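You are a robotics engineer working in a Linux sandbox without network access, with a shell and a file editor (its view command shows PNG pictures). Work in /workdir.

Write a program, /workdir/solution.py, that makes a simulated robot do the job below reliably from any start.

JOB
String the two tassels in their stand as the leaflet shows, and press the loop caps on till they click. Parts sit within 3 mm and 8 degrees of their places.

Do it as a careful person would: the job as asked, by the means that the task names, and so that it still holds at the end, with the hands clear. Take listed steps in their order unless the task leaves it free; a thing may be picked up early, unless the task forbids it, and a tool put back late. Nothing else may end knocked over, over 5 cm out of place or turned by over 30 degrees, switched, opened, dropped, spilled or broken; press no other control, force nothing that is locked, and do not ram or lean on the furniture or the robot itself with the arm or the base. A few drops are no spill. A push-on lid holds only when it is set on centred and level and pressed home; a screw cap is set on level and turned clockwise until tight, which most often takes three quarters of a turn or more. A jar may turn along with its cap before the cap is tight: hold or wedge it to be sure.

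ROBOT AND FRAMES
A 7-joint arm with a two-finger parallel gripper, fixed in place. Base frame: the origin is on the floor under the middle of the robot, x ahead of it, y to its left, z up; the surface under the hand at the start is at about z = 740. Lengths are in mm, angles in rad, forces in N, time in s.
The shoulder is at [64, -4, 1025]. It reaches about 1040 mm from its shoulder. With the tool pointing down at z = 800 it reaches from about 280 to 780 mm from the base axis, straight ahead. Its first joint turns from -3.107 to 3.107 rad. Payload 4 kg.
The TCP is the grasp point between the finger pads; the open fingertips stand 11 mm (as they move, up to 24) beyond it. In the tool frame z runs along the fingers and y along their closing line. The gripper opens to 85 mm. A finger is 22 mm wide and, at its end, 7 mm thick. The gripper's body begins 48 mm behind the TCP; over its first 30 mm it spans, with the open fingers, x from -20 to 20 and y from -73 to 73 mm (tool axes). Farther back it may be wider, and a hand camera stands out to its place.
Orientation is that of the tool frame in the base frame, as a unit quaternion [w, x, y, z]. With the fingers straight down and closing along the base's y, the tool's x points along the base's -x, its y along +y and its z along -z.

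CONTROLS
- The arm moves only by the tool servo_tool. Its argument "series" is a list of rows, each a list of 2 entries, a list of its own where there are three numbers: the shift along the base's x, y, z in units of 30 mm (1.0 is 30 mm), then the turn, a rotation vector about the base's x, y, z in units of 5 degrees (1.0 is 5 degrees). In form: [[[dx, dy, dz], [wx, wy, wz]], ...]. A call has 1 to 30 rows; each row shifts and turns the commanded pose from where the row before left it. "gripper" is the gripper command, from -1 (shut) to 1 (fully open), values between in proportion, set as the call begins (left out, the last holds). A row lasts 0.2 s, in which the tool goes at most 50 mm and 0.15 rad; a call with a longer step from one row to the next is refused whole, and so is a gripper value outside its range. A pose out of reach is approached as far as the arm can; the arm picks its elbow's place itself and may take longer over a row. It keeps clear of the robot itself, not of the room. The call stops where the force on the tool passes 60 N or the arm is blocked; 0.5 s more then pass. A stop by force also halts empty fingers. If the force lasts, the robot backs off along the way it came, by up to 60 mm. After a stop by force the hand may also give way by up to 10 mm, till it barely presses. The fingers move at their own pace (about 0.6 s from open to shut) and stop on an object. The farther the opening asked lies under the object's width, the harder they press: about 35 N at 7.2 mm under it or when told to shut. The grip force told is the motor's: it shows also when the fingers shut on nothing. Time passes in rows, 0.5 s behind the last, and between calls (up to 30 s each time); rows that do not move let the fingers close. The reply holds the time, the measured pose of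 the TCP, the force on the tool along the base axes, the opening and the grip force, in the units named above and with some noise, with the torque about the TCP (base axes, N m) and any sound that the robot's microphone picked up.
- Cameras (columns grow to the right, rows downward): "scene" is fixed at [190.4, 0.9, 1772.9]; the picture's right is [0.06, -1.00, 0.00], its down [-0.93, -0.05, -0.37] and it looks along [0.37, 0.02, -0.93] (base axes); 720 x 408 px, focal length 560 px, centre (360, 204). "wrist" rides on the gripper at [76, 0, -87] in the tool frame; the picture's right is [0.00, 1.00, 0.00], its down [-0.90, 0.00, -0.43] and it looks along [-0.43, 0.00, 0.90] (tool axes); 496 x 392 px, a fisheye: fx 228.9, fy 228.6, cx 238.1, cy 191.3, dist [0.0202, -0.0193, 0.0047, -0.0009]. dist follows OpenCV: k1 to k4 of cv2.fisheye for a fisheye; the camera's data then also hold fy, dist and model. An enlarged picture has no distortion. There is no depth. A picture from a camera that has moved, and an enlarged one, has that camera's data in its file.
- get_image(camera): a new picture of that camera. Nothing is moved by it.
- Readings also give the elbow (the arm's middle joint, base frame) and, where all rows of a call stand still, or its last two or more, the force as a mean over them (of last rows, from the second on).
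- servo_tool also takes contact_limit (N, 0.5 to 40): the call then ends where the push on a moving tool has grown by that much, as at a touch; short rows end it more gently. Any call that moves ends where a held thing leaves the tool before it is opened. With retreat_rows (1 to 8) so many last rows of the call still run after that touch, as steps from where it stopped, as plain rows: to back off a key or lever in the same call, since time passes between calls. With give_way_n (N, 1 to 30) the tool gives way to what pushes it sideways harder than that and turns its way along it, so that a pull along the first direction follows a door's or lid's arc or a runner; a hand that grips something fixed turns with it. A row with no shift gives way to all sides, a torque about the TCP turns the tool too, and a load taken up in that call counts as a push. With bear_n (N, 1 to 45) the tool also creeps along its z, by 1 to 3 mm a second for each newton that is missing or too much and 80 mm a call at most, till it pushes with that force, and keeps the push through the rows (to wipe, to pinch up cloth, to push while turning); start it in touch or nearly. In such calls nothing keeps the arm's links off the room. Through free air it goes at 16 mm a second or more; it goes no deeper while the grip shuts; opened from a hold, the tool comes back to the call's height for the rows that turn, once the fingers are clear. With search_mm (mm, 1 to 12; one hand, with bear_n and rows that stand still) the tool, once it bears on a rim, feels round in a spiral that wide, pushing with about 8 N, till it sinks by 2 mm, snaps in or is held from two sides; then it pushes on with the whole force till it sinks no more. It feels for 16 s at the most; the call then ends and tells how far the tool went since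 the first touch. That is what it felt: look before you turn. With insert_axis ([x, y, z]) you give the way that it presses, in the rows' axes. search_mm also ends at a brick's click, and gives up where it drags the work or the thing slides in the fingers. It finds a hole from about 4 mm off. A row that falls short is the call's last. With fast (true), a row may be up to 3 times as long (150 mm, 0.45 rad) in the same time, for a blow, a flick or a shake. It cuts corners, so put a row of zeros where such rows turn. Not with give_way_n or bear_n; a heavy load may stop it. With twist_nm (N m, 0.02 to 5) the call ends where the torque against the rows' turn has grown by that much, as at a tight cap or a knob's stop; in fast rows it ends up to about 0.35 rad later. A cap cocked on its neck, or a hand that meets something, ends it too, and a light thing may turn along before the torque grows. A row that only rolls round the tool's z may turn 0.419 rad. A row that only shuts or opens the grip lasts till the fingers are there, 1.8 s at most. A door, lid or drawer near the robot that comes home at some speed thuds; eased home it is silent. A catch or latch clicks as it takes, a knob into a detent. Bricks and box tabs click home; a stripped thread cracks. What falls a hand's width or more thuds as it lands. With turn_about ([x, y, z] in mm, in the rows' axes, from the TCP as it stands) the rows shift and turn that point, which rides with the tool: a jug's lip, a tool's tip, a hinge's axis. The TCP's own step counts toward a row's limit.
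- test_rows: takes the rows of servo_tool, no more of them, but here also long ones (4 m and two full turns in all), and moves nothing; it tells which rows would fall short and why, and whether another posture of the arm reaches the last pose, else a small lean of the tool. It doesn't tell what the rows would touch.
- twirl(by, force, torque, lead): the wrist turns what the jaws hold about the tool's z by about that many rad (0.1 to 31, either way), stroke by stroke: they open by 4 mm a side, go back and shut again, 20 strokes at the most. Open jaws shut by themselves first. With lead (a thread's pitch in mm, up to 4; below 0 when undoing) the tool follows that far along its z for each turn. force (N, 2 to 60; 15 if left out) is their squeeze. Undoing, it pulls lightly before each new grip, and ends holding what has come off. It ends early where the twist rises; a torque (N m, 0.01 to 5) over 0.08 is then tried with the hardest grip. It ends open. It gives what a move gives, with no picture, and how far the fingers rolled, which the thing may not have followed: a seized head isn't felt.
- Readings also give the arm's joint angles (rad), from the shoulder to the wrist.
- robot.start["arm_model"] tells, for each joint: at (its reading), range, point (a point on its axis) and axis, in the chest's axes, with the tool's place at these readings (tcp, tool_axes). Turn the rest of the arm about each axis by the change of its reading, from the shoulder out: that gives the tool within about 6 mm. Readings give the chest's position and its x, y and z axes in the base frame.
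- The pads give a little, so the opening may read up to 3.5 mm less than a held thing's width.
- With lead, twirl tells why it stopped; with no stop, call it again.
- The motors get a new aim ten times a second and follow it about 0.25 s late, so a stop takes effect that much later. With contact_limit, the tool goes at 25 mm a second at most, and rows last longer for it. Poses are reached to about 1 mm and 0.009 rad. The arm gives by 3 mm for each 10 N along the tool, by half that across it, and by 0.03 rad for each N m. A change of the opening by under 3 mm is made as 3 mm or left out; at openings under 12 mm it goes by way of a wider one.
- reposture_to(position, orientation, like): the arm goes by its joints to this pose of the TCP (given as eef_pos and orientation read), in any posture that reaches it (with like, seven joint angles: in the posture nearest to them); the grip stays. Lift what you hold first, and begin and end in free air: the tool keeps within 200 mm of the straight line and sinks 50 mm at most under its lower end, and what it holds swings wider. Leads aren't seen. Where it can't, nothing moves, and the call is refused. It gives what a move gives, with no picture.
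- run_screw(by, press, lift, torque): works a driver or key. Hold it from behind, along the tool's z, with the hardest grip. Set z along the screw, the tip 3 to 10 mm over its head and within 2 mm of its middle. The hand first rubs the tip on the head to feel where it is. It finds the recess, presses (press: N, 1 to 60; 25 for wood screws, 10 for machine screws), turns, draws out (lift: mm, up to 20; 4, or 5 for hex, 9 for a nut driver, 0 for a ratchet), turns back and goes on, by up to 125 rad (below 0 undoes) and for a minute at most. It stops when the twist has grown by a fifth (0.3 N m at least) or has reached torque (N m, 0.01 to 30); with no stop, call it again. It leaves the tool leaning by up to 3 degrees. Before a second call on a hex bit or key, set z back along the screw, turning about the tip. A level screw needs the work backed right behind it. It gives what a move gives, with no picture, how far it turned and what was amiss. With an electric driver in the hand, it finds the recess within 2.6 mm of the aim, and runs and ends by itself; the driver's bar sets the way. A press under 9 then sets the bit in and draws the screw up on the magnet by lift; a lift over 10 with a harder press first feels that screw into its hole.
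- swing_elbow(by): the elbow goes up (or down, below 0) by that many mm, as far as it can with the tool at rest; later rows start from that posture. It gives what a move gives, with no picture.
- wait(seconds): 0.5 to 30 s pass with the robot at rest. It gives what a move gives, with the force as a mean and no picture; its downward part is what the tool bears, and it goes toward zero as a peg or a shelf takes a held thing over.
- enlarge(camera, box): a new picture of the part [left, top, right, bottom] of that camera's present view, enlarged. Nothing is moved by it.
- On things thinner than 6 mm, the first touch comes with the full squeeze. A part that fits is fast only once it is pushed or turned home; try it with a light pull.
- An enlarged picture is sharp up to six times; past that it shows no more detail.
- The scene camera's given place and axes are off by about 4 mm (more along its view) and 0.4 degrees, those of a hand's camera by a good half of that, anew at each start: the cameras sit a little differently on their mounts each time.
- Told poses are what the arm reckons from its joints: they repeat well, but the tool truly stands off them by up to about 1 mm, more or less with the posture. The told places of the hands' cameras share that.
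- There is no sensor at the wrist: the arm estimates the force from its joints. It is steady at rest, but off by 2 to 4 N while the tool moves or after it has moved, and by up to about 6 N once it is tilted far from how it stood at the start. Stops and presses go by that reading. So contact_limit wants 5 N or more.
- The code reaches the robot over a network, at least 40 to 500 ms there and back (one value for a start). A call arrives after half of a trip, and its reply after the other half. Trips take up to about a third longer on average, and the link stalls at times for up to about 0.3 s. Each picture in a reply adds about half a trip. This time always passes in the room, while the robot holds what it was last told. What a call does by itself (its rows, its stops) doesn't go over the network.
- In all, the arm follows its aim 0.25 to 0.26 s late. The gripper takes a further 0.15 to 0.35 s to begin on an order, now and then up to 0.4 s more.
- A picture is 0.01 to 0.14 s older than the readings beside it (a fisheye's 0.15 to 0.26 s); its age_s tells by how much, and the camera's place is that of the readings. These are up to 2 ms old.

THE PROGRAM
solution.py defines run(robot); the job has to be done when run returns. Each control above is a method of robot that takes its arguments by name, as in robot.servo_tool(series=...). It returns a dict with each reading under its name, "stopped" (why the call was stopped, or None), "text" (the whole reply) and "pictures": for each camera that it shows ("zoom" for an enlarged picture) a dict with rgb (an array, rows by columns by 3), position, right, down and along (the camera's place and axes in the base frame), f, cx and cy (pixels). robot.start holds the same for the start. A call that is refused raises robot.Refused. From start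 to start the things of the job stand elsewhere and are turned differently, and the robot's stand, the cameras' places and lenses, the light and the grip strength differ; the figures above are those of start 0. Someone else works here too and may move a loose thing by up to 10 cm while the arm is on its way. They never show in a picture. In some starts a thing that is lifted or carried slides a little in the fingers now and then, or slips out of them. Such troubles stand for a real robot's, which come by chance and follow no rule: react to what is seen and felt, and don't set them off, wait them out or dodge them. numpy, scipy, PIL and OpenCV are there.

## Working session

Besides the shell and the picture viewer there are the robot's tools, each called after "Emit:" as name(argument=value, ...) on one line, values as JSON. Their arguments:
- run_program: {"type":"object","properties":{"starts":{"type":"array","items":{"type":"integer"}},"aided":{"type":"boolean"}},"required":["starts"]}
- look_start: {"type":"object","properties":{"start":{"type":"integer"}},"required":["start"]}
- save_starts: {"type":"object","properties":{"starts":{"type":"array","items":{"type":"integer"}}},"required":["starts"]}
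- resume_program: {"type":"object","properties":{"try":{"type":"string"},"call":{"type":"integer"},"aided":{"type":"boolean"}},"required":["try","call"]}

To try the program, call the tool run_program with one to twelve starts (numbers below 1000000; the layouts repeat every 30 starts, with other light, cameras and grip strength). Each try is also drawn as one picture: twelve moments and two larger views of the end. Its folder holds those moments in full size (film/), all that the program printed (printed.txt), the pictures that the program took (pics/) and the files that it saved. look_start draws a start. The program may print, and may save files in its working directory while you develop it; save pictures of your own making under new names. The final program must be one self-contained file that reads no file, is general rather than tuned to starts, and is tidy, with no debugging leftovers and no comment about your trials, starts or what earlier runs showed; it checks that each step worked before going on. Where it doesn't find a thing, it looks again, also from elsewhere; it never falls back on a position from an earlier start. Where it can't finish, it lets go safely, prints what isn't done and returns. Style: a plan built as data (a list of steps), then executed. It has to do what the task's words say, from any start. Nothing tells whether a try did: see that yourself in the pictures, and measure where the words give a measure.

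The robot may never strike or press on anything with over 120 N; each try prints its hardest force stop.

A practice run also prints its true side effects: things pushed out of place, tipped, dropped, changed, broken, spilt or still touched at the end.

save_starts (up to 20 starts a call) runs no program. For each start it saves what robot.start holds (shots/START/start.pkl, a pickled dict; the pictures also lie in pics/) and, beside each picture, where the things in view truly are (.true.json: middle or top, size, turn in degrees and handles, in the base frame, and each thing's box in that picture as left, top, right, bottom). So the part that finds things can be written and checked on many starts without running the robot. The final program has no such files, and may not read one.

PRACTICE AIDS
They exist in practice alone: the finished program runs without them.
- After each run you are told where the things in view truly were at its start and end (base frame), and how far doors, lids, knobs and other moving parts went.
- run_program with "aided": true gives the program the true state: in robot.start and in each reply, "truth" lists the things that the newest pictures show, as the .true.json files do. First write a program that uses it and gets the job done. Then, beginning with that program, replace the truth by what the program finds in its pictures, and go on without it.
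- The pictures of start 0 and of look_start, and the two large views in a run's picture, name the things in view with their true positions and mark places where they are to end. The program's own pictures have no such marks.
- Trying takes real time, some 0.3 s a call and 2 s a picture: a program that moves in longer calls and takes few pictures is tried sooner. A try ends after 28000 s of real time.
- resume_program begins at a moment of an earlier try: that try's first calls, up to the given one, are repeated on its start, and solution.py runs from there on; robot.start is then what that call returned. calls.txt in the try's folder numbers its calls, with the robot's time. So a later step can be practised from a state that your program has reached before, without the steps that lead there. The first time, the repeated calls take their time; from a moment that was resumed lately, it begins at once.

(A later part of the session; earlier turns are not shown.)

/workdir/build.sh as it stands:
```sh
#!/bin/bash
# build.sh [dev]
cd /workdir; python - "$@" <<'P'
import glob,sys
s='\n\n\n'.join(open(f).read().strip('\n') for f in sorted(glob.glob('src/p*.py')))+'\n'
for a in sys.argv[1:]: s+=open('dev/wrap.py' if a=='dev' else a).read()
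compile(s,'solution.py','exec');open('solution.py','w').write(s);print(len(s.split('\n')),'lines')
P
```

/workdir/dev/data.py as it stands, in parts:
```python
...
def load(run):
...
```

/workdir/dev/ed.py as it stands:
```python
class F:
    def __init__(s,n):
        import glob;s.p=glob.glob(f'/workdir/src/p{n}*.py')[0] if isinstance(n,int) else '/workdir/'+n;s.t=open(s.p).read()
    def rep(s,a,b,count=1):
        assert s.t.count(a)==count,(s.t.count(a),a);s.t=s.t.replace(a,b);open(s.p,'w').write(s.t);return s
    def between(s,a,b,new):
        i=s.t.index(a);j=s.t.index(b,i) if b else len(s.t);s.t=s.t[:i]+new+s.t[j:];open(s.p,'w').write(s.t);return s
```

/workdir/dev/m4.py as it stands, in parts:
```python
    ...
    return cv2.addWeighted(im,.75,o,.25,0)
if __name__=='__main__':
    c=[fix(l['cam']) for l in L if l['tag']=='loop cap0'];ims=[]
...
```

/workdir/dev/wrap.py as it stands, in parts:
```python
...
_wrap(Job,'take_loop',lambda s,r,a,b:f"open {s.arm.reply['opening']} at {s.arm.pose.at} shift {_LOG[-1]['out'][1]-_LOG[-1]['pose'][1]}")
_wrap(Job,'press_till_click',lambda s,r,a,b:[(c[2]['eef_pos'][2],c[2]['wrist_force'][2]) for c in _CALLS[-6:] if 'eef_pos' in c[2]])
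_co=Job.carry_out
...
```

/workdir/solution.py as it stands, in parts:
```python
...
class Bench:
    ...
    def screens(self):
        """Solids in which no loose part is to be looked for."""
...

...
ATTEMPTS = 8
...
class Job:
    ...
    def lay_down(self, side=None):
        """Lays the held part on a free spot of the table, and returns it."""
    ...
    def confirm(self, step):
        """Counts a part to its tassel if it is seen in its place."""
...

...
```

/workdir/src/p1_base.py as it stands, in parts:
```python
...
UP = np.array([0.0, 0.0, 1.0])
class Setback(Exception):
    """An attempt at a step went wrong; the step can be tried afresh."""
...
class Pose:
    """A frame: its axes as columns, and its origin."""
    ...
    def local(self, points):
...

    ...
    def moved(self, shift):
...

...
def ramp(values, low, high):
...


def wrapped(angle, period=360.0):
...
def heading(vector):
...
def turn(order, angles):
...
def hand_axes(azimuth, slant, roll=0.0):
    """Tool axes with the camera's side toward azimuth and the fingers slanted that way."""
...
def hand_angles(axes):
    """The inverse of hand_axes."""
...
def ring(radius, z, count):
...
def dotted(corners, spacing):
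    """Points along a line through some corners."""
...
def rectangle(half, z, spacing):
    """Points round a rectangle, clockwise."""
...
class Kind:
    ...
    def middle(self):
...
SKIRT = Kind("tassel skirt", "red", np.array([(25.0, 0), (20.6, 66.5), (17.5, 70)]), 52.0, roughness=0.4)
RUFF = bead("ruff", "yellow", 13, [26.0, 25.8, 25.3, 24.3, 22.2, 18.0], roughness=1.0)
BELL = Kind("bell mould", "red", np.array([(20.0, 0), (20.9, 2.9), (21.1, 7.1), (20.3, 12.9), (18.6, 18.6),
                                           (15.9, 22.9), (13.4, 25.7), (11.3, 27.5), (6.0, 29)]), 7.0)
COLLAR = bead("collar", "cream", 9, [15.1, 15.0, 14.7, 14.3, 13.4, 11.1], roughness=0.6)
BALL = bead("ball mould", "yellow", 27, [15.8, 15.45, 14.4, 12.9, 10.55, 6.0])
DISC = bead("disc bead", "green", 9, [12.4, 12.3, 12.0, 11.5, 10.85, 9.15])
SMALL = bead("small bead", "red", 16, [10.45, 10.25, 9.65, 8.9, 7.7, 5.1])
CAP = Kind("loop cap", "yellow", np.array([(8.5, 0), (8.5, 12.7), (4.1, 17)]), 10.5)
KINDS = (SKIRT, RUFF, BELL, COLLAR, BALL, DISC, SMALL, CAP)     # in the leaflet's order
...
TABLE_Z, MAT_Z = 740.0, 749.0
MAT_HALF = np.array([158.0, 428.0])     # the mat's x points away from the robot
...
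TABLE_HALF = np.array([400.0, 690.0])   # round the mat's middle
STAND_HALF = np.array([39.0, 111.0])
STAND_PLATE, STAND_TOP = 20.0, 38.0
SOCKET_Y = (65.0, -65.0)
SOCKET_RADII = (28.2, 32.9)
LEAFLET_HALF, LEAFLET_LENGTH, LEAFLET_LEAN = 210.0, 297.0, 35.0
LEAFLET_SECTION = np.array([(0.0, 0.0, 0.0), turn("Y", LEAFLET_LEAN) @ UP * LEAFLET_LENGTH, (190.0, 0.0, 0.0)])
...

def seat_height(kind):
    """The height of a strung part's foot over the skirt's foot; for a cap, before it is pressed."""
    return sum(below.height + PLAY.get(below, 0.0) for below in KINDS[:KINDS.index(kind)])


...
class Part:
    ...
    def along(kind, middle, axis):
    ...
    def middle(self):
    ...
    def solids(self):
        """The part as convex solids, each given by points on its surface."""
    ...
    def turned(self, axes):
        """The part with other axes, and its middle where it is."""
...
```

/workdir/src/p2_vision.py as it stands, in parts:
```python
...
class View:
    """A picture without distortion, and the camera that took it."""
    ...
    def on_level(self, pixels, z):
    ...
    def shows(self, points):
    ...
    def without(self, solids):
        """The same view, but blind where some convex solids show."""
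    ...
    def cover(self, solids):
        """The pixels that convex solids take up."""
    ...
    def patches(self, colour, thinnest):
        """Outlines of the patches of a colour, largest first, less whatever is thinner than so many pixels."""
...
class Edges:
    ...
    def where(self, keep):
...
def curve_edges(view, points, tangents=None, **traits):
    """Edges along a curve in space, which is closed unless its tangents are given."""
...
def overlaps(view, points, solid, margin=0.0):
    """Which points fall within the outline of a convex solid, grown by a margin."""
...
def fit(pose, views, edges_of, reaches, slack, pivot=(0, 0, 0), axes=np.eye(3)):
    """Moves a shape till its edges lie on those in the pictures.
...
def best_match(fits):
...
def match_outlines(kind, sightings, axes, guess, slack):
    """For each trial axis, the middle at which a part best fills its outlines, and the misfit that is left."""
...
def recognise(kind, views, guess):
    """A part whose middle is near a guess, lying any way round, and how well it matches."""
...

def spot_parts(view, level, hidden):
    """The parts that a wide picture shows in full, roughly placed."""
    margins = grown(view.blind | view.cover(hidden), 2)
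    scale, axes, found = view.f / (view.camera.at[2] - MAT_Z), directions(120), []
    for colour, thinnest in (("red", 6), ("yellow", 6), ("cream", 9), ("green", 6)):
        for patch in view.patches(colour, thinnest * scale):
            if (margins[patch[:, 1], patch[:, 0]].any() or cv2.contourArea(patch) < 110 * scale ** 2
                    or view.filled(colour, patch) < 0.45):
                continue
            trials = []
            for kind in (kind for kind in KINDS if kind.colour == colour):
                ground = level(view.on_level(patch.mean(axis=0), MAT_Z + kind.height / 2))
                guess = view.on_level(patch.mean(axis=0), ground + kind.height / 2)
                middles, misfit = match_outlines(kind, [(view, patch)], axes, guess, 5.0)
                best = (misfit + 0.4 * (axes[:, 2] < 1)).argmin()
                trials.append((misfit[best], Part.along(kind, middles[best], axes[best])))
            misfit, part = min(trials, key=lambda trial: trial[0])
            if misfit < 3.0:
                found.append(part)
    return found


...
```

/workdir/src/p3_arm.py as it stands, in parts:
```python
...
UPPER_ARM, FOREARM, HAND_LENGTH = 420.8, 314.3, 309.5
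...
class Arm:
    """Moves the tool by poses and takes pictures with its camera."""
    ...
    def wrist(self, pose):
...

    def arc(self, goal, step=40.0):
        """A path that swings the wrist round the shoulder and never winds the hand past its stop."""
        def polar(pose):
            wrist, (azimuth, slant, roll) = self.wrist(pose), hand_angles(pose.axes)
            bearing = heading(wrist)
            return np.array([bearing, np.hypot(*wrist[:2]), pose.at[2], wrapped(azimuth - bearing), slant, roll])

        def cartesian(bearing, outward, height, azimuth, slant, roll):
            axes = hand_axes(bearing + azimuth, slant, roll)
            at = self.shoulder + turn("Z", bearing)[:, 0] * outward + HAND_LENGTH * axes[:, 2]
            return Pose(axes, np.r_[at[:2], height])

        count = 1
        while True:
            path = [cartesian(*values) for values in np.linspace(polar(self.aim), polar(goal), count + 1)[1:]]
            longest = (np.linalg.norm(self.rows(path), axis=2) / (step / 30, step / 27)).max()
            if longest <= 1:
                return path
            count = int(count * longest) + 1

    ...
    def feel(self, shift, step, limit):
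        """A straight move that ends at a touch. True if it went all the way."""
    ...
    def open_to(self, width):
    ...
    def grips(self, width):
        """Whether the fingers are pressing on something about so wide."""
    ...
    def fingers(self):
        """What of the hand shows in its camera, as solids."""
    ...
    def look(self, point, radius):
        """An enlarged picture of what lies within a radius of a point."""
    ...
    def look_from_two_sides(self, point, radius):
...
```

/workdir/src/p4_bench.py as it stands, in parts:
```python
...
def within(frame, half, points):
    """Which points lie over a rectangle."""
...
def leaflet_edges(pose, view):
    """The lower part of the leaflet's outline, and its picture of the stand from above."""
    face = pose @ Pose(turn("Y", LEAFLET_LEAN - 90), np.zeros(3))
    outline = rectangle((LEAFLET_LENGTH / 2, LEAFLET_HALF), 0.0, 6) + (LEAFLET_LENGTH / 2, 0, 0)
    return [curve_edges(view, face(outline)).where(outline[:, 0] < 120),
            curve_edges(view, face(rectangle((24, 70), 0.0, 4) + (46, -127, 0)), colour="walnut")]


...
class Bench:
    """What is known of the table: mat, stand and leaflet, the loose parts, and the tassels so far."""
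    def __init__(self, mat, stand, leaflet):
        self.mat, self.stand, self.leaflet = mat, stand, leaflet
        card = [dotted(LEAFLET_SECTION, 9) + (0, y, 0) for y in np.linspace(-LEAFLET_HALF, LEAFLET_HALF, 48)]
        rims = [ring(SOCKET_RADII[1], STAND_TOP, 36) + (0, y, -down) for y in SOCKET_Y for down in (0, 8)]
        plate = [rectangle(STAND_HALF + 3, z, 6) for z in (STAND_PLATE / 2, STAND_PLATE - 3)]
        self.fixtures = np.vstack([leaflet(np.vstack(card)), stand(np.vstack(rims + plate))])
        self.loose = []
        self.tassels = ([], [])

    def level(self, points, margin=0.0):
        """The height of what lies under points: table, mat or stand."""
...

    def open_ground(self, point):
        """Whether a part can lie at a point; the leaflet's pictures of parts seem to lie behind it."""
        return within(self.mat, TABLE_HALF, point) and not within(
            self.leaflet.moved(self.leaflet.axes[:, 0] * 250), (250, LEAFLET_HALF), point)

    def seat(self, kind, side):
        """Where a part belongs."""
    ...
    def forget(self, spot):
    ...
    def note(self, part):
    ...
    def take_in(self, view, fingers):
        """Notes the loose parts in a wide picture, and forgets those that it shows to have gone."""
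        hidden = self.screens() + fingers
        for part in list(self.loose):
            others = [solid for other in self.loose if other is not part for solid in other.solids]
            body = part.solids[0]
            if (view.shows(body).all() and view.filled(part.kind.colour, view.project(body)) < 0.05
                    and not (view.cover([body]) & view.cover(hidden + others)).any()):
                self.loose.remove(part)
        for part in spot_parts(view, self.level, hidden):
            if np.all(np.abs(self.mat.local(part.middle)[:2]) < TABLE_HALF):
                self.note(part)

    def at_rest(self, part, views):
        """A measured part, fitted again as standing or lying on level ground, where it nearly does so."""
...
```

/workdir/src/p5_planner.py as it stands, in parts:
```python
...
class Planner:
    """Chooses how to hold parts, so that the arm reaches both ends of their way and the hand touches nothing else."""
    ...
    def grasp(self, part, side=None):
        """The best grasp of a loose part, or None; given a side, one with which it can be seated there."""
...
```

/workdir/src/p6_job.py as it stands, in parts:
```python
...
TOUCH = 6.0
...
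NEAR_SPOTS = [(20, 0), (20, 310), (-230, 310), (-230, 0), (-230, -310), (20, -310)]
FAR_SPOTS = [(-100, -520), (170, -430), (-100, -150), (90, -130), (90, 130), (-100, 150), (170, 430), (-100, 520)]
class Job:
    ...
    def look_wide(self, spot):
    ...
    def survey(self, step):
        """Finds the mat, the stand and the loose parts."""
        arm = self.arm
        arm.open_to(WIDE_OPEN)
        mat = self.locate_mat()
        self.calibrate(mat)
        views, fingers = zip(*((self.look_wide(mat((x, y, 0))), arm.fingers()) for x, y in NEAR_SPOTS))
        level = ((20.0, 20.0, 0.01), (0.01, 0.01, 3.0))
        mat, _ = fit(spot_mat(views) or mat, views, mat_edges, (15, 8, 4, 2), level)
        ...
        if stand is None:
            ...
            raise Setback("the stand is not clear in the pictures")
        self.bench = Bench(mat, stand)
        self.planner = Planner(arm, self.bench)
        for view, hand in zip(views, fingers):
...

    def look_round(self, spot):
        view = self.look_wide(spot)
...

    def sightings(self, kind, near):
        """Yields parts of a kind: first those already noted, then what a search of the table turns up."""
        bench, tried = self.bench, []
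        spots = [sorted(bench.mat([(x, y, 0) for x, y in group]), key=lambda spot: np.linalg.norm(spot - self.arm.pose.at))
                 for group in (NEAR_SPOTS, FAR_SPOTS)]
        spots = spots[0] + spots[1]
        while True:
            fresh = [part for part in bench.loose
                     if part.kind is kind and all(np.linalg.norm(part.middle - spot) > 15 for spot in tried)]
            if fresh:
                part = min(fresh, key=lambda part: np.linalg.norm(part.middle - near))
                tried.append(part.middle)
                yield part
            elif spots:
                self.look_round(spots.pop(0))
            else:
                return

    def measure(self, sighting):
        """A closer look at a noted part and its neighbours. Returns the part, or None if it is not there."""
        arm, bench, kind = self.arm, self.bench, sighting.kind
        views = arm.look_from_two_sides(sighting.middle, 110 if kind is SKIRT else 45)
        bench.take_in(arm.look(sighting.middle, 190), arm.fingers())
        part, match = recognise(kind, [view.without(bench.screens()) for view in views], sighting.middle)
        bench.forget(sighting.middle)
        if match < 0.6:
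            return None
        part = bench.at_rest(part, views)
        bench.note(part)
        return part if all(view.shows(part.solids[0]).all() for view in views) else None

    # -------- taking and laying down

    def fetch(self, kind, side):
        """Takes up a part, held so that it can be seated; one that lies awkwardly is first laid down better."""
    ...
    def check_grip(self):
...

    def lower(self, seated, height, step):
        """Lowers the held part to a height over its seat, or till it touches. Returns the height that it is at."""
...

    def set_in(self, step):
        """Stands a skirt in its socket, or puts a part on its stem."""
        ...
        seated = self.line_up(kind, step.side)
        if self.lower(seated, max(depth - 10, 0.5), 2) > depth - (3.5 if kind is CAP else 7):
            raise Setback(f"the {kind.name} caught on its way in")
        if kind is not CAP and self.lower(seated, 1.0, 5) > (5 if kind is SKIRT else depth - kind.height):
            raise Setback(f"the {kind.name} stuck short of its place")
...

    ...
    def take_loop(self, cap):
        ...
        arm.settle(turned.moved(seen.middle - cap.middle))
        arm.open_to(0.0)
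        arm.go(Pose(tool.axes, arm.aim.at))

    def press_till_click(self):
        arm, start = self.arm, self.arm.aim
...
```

```bash
cd /workdir/dev; cat > t11.py <<'E'
from lg import *
D=[];level=((20,20,.01),(.01,.01,3))
for f in sorted(glob.glob('smp/*.survey')):
    m,st,P,S,_=pickle.load(open(f,'rb'));mat=Pose(*m);V=[View(p,Pose(*S['mount']),S['cast']) for p in P]
    D.append((mat,V,best_match(fit(mat@Pose(np.eye(3),np.array([178,y,-9.])),V,leaflet_edges,(20,12,6,3,1.5),level) for y in range(-90,91,20))[0]))
def ev(x):
    def E(pose,view):
        face = pose @ Pose(turn("Y", x[0] - 90), np.zeros(3));o=rectangle((148,x[1]),0.,6)+(148,0,0)
        return [curve_edges(view, face(o)).where(o[:,0]<120),curve_edges(view, face(rectangle(x[2:4],0.,4)+(x[4],x[5],0)),colour="walnut")]
    return np.mean([fit(p,V,E,(4,2,1.5),level)[1] for _,V,p in D])
x=np.array([33,210,24,70,45,-127.]);b=ev(x)
for st in(1.5,1,.5):
    for i in range(6):
        for d in(st,-st):
            while (m:=ev(y:=x+d*np.eye(6)[i]))>b: b,x=m,y
    print(b,x)
E
timeout 300 python t11.py
```

```text
0.847143488417358 [  33.   207.    24.    70.    45.  -128.5]
0.8535952750382455 [  33.   208.    24.    70.    44.  -128.5]
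0.8793931046599414 [  33.5  207.5   24.5   69.5   43.  -128.5]
```

```bash
cd /workdir/dev; cat > e1.py <<'E'
from ed import F
F(1).rep("210.0, 297.0, 35.0","208.0, 297.0, 33.5")
F(4).rep("rectangle((24, 70), 0.0, 4) + (46, -127, 0)","rectangle((24.5, 69.5), 0.0, 4) + (43, -128.5, 0)").between("    def open_ground","    def seat",'''    def ground(self, view, patch, kind):
        """The middle of a part that lies on the ground and shows as a patch."""
        spot = view.on_level(patch.mean(axis=0), MAT_Z + kind.height / 2)
        return view.on_level(patch.mean(axis=0), self.level(spot) + kind.height / 2)

    def in_the_open(self, view, point):
        """Whether a part can be seen at a point; the leaflet's pictures of parts seem to lie behind it."""
        behind = self.leaflet.local(point)[0] > 10 and overlaps(view, [point], self.card)[0]
        return within(self.mat, TABLE_HALF, point) and not behind

''').rep('''        card = [dotted(LEAFLET_SECTION, 9) + (0, y, 0) for y in np.linspace(-LEAFLET_HALF, LEAFLET_HALF, 48)]
''','''        self.card = leaflet(np.vstack([dotted(LEAFLET_SECTION, 9) + (0, y, 0)
                                       for y in np.linspace(-LEAFLET_HALF, LEAFLET_HALF, 48)]))
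''').rep("leaflet(np.vstack(card))","self.card").rep("hidden = self.screens() + fingers","hidden = self.solids() + fingers").rep('''            others = [solid for other in self.loose if other is not part for solid in other.solids]
            body = part.solids[0]
''','''            body, others = part.solids[0], self.solids(other for other in self.loose if other is not part)
''').rep("view.cover(hidden + others)","view.cover(others + fingers)").rep("        hidden = self.solids() + fingers\n","").rep('''        for part in spot_parts(view, self.level, hidden):
            if np.all(np.abs(self.mat.local(part.middle)[:2]) < TABLE_HALF):
                self.note(part)
''','''        for part in spot_parts(view, self.ground, self.solids() + fingers):
            if self.in_the_open(view, part.middle):
                self.note(part)

    def traces(self, kind, view, fingers):
        """Where a part may lie half hidden: at patches of its colour that no noted part accounts for."""
        scale = view.f / (view.camera.at[2] - MAT_Z)
        spots = [self.ground(view, patch, kind)
                 for patch in view.without(self.solids(self.loose) + fingers).patches(kind.colour, 6 * scale)
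                 if 0.5 < cv2.contourArea(patch) / (kind.radius * scale) ** 2 < 6]
        return [Part.along(kind, spot, UP) for spot in spots if self.in_the_open(view, spot)]
''')
F(2).rep("def spot_parts(view, level, hidden)","def spot_parts(view, ground, hidden)").between("                ground = level(","                best = (misfit","                middles, misfit = match_outlines(kind, [(view, patch)], axes, ground(view, patch, kind), 5.0)\n")
F(3).between("    def arc(","        count = 1",'''    def arc(self, goal, step=40.0):
        """A path round the shoulder that keeps the wrist within reach and never winds the hand past its stop."""
        ends = [np.hypot(*self.wrist(pose)[:2]) for pose in (self.aim, goal)]

        def polar(pose):
            offset, (azimuth, slant, roll) = pose.at - self.shoulder, hand_angles(pose.axes)
            twist = wrapped(azimuth - heading(self.wrist(pose)))
            return [heading(offset), np.hypot(*offset[:2]), offset[2], twist, slant, roll]

        def cartesian(bearing, radius, height, twist, slant, roll):
            ahead, aside, _ = HAND_LENGTH * hand_axes(twist, slant, roll)[:, 2]
            ahead += np.clip(np.sqrt(max(radius ** 2 - aside ** 2, 0.0)) - ahead, min(*ends, 310), max(*ends, 640))
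            swing = bearing - heading((ahead, aside))
            return Pose(hand_axes(swing + twist, slant, roll), self.shoulder + turn("Z", swing) @ (ahead, aside, height))

''')
F(6).rep('''        self.bench = Bench(mat, stand)
''','''        behind = [mat.moved(mat.axes @ (MAT_HALF[0] + 20, y, TABLE_Z - MAT_Z)) for y in range(-120, 121, 20)]
        leaflet, _ = best_match(fit(guess, views, leaflet_edges, (20, 12, 6, 3, 1.5), level) for guess in behind)
        self.bench = Bench(mat, stand, leaflet)
''').between("    def look_round","    # -------- taking",'''    def sightings(self, kind, near):
        """Yields parts of a kind: first those already noted, then what a search of the table turns up."""
        arm, bench, traces, tried = self.arm, self.bench, [], []
        spots = [spot for group in (NEAR_SPOTS, FAR_SPOTS) for spot in
                 sorted(bench.mat([(x, y, 0) for x, y in group]), key=lambda spot: np.linalg.norm(spot - arm.pose.at))]
        while True:
            fresh = [part for part in (*bench.loose, *traces)
                     if part.kind is kind and all(np.linalg.norm(part.middle - spot) > 15 for spot in tried)]
            if fresh:
                part = min(fresh, key=lambda part: (part in traces, np.linalg.norm(part.middle - near)))
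                tried.append(part.middle)
                yield part
            elif spots:
                view = self.look_wide(spots.pop(0))
                bench.take_in(view, arm.fingers())
                traces += bench.traces(kind, view, arm.fingers())
            else:
                return

    def measure(self, sighting):
        """A closer look at a part and its neighbours. Returns the part, or None if it is not there."""
        arm, bench, kind = self.arm, self.bench, sighting.kind
        views = arm.look_from_two_sides(sighting.middle, 110 if kind is SKIRT else 45)
        bench.take_in(arm.look(sighting.middle, 190), arm.fingers())
        bench.forget(sighting.middle)
        clear = [view.without(bench.solids(bench.loose)) for view in views]
        part, match = recognise(kind, clear, sighting.middle)
        if match < 0.6:
            return None
        part = bench.at_rest(part, clear)
        bench.note(part)
        return part if all(view.shows(part.solids[0]).all() for view in views) else None

''').between("    def lower(","    def set_in",'''    def lower(self, seated, height, enough, step):
        """Lowers the held part to a height over its seat, or till it touches. True if it got low enough."""
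        for _ in range(2):
            self.arm.feel((seated.at[2] + height - self.arm.pose.at[2]) * UP, step, TOUCH)
            self.check_grip()
            if self.arm.pose.at[2] - seated.at[2] < enough:
                return True
        return False

''').rep("if self.lower(seated, max(depth - 10, 0.5), 2) > depth - (3.5 if kind is CAP else 7):","if not self.lower(seated, max(depth - 10, 0.5), depth - (3.5 if kind is CAP else 7), 2):").rep("self.lower(seated, 1.0, 5) > (5 if kind is SKIRT else depth - kind.height):","not self.lower(seated, 1.0, 7 if kind is SKIRT else depth - kind.height, 5):").rep('''        arm.open_to(0.0)
''','''        arm.open_to(0.0)
        if not arm.grips(width):
            raise Setback("the fingers did not close on the loop as expected")
''')
F('dev/wrap.py').rep("if 'eef_pos' in c[2]","if 'eef_pos' in c[2] and 'wrist_force' in c[2]")
E
python e1.py; grep -n "take_loop" -B0 ../runs/012_start8/trace.txt | head -1; cat > t12.py <<'E'
from lg import *
import time,collections
class R: pass
def world(f):
    m,st,P,S,start=pickle.load(open(f,'rb'));mat=Pose(*m);r=R();r.start=start;arm=Arm(r)
    b=Bench(mat,Pose(*st),mat@Pose(np.eye(3),np.array([rng.uniform(170,182),-15,-9.])));return arm,b
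def lie(k,zone):
    h=rng.uniform(0,360)
    if k in(BALL,SMALL): t=rng.choice([0,90,rng.uniform(50,90)])
    elif k is CAP: t=rng.choice([0,90,90,90,108])
    elif k is BELL: t=rng.choice([0,180,100,130])
    elif k is SKIRT: t=rng.choice([0,94,94])
    else: t=0
    if zone=='gutter':
        if k in(CAP,SKIRT) and t: h=rng.choice([90,-90])+rng.normal()*8
        if k in(RUFF,COLLAR,DISC): t,h=rng.choice([5,20,50]),180
    if zone=='edge' and k in(RUFF,COLLAR,DISC): t,h=rng.choice([0,20,45]),180
    if zone=='edge' and k is CAP and rng.random()<.3: t,h=143,180
    return turn('ZYZ',[h,t,rng.uniform(0,360)])
def place(b,k,zone):
    ax=b.mat.axes@lie(k,zone);fr=b.stand if zone in('plate','beside') else b.mat
    a=rng.uniform(0,2*np.pi)
    p0,d=dict(gutter=((170,rng.uniform(-200,180)),(0,0)),edge=((-240,rng.uniform(-400,400)),(1,0)),plate=((rng.uniform(-33,33),rng.uniform(-25,25)),(0,0)),
        beside=((150*np.cos(a),200*np.sin(a)),(-np.cos(a),-np.sin(a))),free=((rng.uniform(-380,140),rng.uniform(-560,560)),(0,0)))[zone]
    def drop(xy):
        p=Part(k,Pose(ax,fr((*xy,0))-ax@k.middle));P=p.points;l=b.leaflet.local(P);s=b.stand.local(P)
        g=np.maximum(b.level(P),np.where((l[:,0]>0)&(abs(l[:,1])<208),740+l[:,0]/np.tan(np.radians(33.5)),0))
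        g=np.maximum(g,np.where(np.hypot(s[:,0],abs(s[:,1])-65)<33,900,0))
        return Part(k,p.pose.moved(UP*(g-P[:,2]).max()))
    p=drop(p0)
    if any(d):
        for s in range(200):
            q=drop(np.add(p0,np.multiply(d,s)))
            if q.middle[2]>p.middle[2]+.5: break
            p=q
    return p if p.middle[2]<850 else None
if __name__=='__main__':
  rng=np.random.default_rng(int(sys.argv[1]));F=sorted(glob.glob('smp/*.survey'));n=int(sys.argv[2])
  for zone in sys.argv[3:]:
    out=[]
    for k in KINDS:
        if k is SKIRT and zone=='plate': continue
        res='';T=0
        while len(res)<n:
            arm,b=world(rng.choice(F));side=int(rng.integers(2));i=KINDS.index(k)
            for s in(0,1):
                for kk in KINDS[:i+(s<side)]: b.tassels[s].append(Part(kk,b.seat(kk,s)))
            p=place(b,k,zone)
            if p is None: continue
            b.note(p);pl=Planner(arm,b);t=time.time()
            res+='D' if pl.grasp(p,side) else 'd' if pl.grasp(p) else 'r' if hasattr(pl,'nudge') and pl.nudge(p) else '-';T=max(T,time.time()-t)
        out.append(f'{k.name[-9:]} {res} {T:.0f}s')
    print(zone,' | '.join(out),flush=True)
E
timeout 500 python t12.py 0 6 gutter edge free > o1 2>&1 & timeout 500 python t12.py 0 6 plate beside; sleep 20; cat o1
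```

```text
175:814   take_loop open 4.1 at [525.   49.4 990.5] shift [0.5 0.3 0.1] m 0.83
plate ruff -dd-d- 5s | ell mould -DD--- 5s | collar ---D-- 5s | all mould D-d--- 5s | disc bead ------ 5s | mall bead ---DD- 5s | loop cap ---D-- 14s
beside sel skirt DDDDDD 1s | ruff DddDDD 3s | ell mould dDDDDd 1s | collar -D-DD- 3s | all mould DDDDD- 3s | disc bead DDD-D- 3s | mall bead --D--D 3s | loop cap ---DD- 7s
gutter sel skirt DDDD-- 1s | ruff DDDDDD 2s | ell mould DDDddD 0s | collar DDDDDD 1s | all mould -DD-DD 1s | disc bead -DDD-d 1s | mall bead ------ 2s | loop cap ddd--- 1s
edge sel skirt DDDDDD 0s | ruff DDDDDD 0s | ell mould DDDDdD 2s | collar DDDDDD 0s | all mould DDDDDD 0s | disc bead DDDDDD 0s | mall bead DDDDDD 0s | loop cap dDDDDD 1s
free sel skirt DDdDDD 0s | ruff DDDDDD 0s | ell mould DDDDDd 0s | collar DDDDDD 1s | all mould DDDDDD 1s | disc bead DDDDDD 1s | mall bead DDDDDd 0s | loop cap DDD-DD 4s
```

```bash
cd /workdir/dev; cat > e1.py <<'E'
from ed import F
F(4).rep('''        rims = [ring(SOCKET_RADII[1], STAND_TOP, 36) + (0, y, -down) for y in SOCKET_Y for down in (0, 8)]
        plate = [rectangle(STAND_HALF + 3, z, 6) for z in (STAND_PLATE / 2, STAND_PLATE - 3)]
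        self.fixtures = np.vstack([self.card, stand(np.vstack(rims + plate))])
''','''        rims = [stand(ring(SOCKET_RADII[1], STAND_TOP, 36) + (0, y, 0)) for y in SOCKET_Y]
        self.fixtures = np.vstack([self.card, stand(rectangle(STAND_HALF, STAND_PLATE, 6)), *rims])
''').between("    def level(","    def ground",'''    def level(self, points, margin=0.0):
        """The height of what lies under points: table, mat, stand or leaflet."""
        on_stand, on_leaflet = (np.moveaxis(frame.local(points), -1, 0) for frame in (self.stand, self.leaflet))
        on_card = (np.abs(on_leaflet[1]) < LEAFLET_HALF + margin) & (on_leaflet[0] > -margin)
        on_socket = np.hypot(on_stand[0], np.abs(on_stand[1]) - SOCKET_Y[0]) < SOCKET_RADII[1] + margin
        return np.select(
            [on_socket, within(self.stand, STAND_HALF + margin, points), within(self.mat, MAT_HALF + margin, points), on_card],
            [MAT_Z + STAND_TOP, MAT_Z + STAND_PLATE, MAT_Z, TABLE_Z + (on_leaflet[0] + margin) / np.tan(np.radians(LEAFLET_LEAN))],
            TABLE_Z)

''').rep("self.level(spot) + kind.height / 2","min(self.level(spot), MAT_Z + STAND_PLATE) + kind.height / 2")
F(5).rep('''            if gap < 4:
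                return np.inf
        return strain + 4 * ramp(-gap, -14, -4) ** 2''','''            if gap < 2:
                return np.inf
        return strain + 6 * ramp(-gap, -14, -2) ** 2''').rep("finger = [*product((-11, 0, 11), ys, (0, -8)),","finger = [*product((-11, 0, 11), ys, (0, -8)), *product((-11, 11), ys[::2], (-16, -24, -32)),\n                 ").rep("self.bench.level(points, 2.0)","self.bench.level(points, 2.2)").rep('''        if kind is CAP:
            variants''','''        if kind in (BALL, SMALL) and not direct:
            variants += [(10.0, part.turned(np.eye(3)))]
        if kind is CAP:
            variants''')
F(3).rep("-5.5 < self","-6.5 < self")
E
python e1.py; timeout 500 python t12.py 0 6 gutter free > o1 2>&1 & timeout 500 python t12.py 0 6 plate beside; sleep 5; cat o1
```

```text
plate ruff ddddd- 8s | ell mould ddd--d 6s | collar --DD-- 6s | all mould D-D-D- 6s | disc bead ------ 7s | mall bead ---DD- 12s | loop cap d--D-- 17s
beside sel skirt DDDDDD 1s | ruff DddDDD 5s | ell mould dDDDDd 1s | collar -DDDD- 5s | all mould DDDDDD 3s | disc bead -DD-D- 6s | mall bead ddDdDD 4s | loop cap DD-DDD 7s
gutter sel skirt DD---- 1s | ruff dDDDDD 3s | ell mould dDD-dD 1s | collar DDDDDD 1s | all mould dDDdDD 2s | disc bead dDDDdd 2s | mall bead Dddddd 3s | loop cap ddd-d- 2s
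free sel skirt DDDDDD 1s | ruff DDDDDD 1s | ell mould DdDddD 1s | collar DDDDDD 0s | all mould DDDDDD 1s | disc bead D-DDDD 6s | mall bead DDDDDD 0s | loop cap DDDDDD 0s
```

```bash
cd /workdir/dev; cat > e1.py <<'E'
from ed import F
F(6).rep('''        self.retrying = False
''','''        self.attempt = 0        # how often the present step has been tried before
''').rep('''        if self.retrying and self.grasp is None and self.confirm(step):
            return
''','''        if self.attempt and self.grasp is None and self.confirm(step):
            return
        if self.attempt % 3 == 2 and self.grasp:
            self.lay_down(step.side)
''').rep('''        for attempt in range(ATTEMPTS):
            self.retrying = troubled or attempt > 0
            try:
                if self.retrying:
''','''        for self.attempt in range(ATTEMPTS):
            try:
                if troubled or self.attempt:
''').rep("ATTEMPTS = 8","ATTEMPTS = 10").rep('''        raise Setback(f"no {kind.name} is " +''','''        self.bench.loose = [part for part in self.bench.loose if part.kind.colour != kind.colour or part.kind is SKIRT]
        raise Setback(f"no {kind.name} is " +''')
E
python e1.py; cd ..; ./build.sh dev; python -m pyflakes solution.py 2>/dev/null | head
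```

```text
1704 lines
```

Emit:
run_program(starts=[12], aided=true)

```text
start 12: the program ran to its end; ended at 1273 s after 1002 calls; force stops 0; side effects: none; picture: runs/013_start12/film.png
truly, at the start (base frame, mm): tassel skirt middle [568.0, 376.0, 841.0], turned -10.0 degrees; ruff middle [469.0, 520.0, 754.0], turned 178.0 degrees; bell mould middle [373.0, 206.0, 755.0], turned 25.0 degrees; collar middle [407.0, 365.0, 744.0], turned 60.0 degrees; ball mould middle [666.0, 224.0, 762.0], turned -30.0 degrees; disc bead middle [710.0, 111.0, 753.0], turned -109.0 degrees; small bead middle [564.0, 478.0, 757.0], turned 91.0 degrees; tassel skirt middle [668.0, 47.0, 841.0], turned -70.0 degrees; ruff middle [340.0, -150.0, 746.0], turned 112.0 degrees; bell mould middle [734.0, -210.0, 763.0], turned -129.0 degrees; collar middle [460.0, -334.0, 753.0], turned 95.0 degrees; ball mould middle [509.0, -109.0, 762.0], turned 126.0 degrees; disc bead middle [704.0, -276.0, 753.0], turned 60.0 degrees; small bead middle [575.0, -154.0, 757.0], turned -134.0 degrees; loop cap middle [656.0, 352.0, 757.0], turned -178.0 degrees; loop cap middle [629.0, -193.0, 757.0], turned -19.0 degrees
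truly, at the end (base frame, mm): tassel skirt middle [524.0, 19.0, 861.0], turned 10.0 degrees; ruff middle [523.0, 19.0, 847.0], turned 67.0 degrees; bell mould middle [524.0, 148.0, 868.0], turned 73.0 degrees; collar middle [524.0, 149.0, 887.0], turned 30.0 degrees; ball mould middle [525.0, 148.0, 905.0], turned -13.0 degrees; disc bead middle [524.0, 149.0, 923.0], turned -96.0 degrees; small bead middle [523.0, 19.0, 936.0], turned 48.0 degrees; tassel skirt middle [524.0, 148.0, 861.0], turned -10.0 degrees; ruff middle [524.0, 148.0, 847.0], turned -127.0 degrees; bell mould middle [524.0, 19.0, 868.0], turned -80.0 degrees; collar middle [524.0, 19.0, 887.0], turned 120.0 degrees; ball mould middle [524.0, 18.0, 905.0], turned 135.0 degrees; disc bead middle [523.0, 19.0, 923.0], turned -59.0 degrees; small bead middle [524.0, 149.0, 936.0], turned -93.0 degrees; loop cap middle [524.0, 149.0, 961.0], turned 90.0 degrees; loop cap middle [524.0, 20.0, 961.0], turned 90.0 degrees
string the right disc bead: a move was cut short (stopped in row 14: the held thing left the tool; the commanded pose is now the measured one)
Both tassels are strung, and both caps have clicked.
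```

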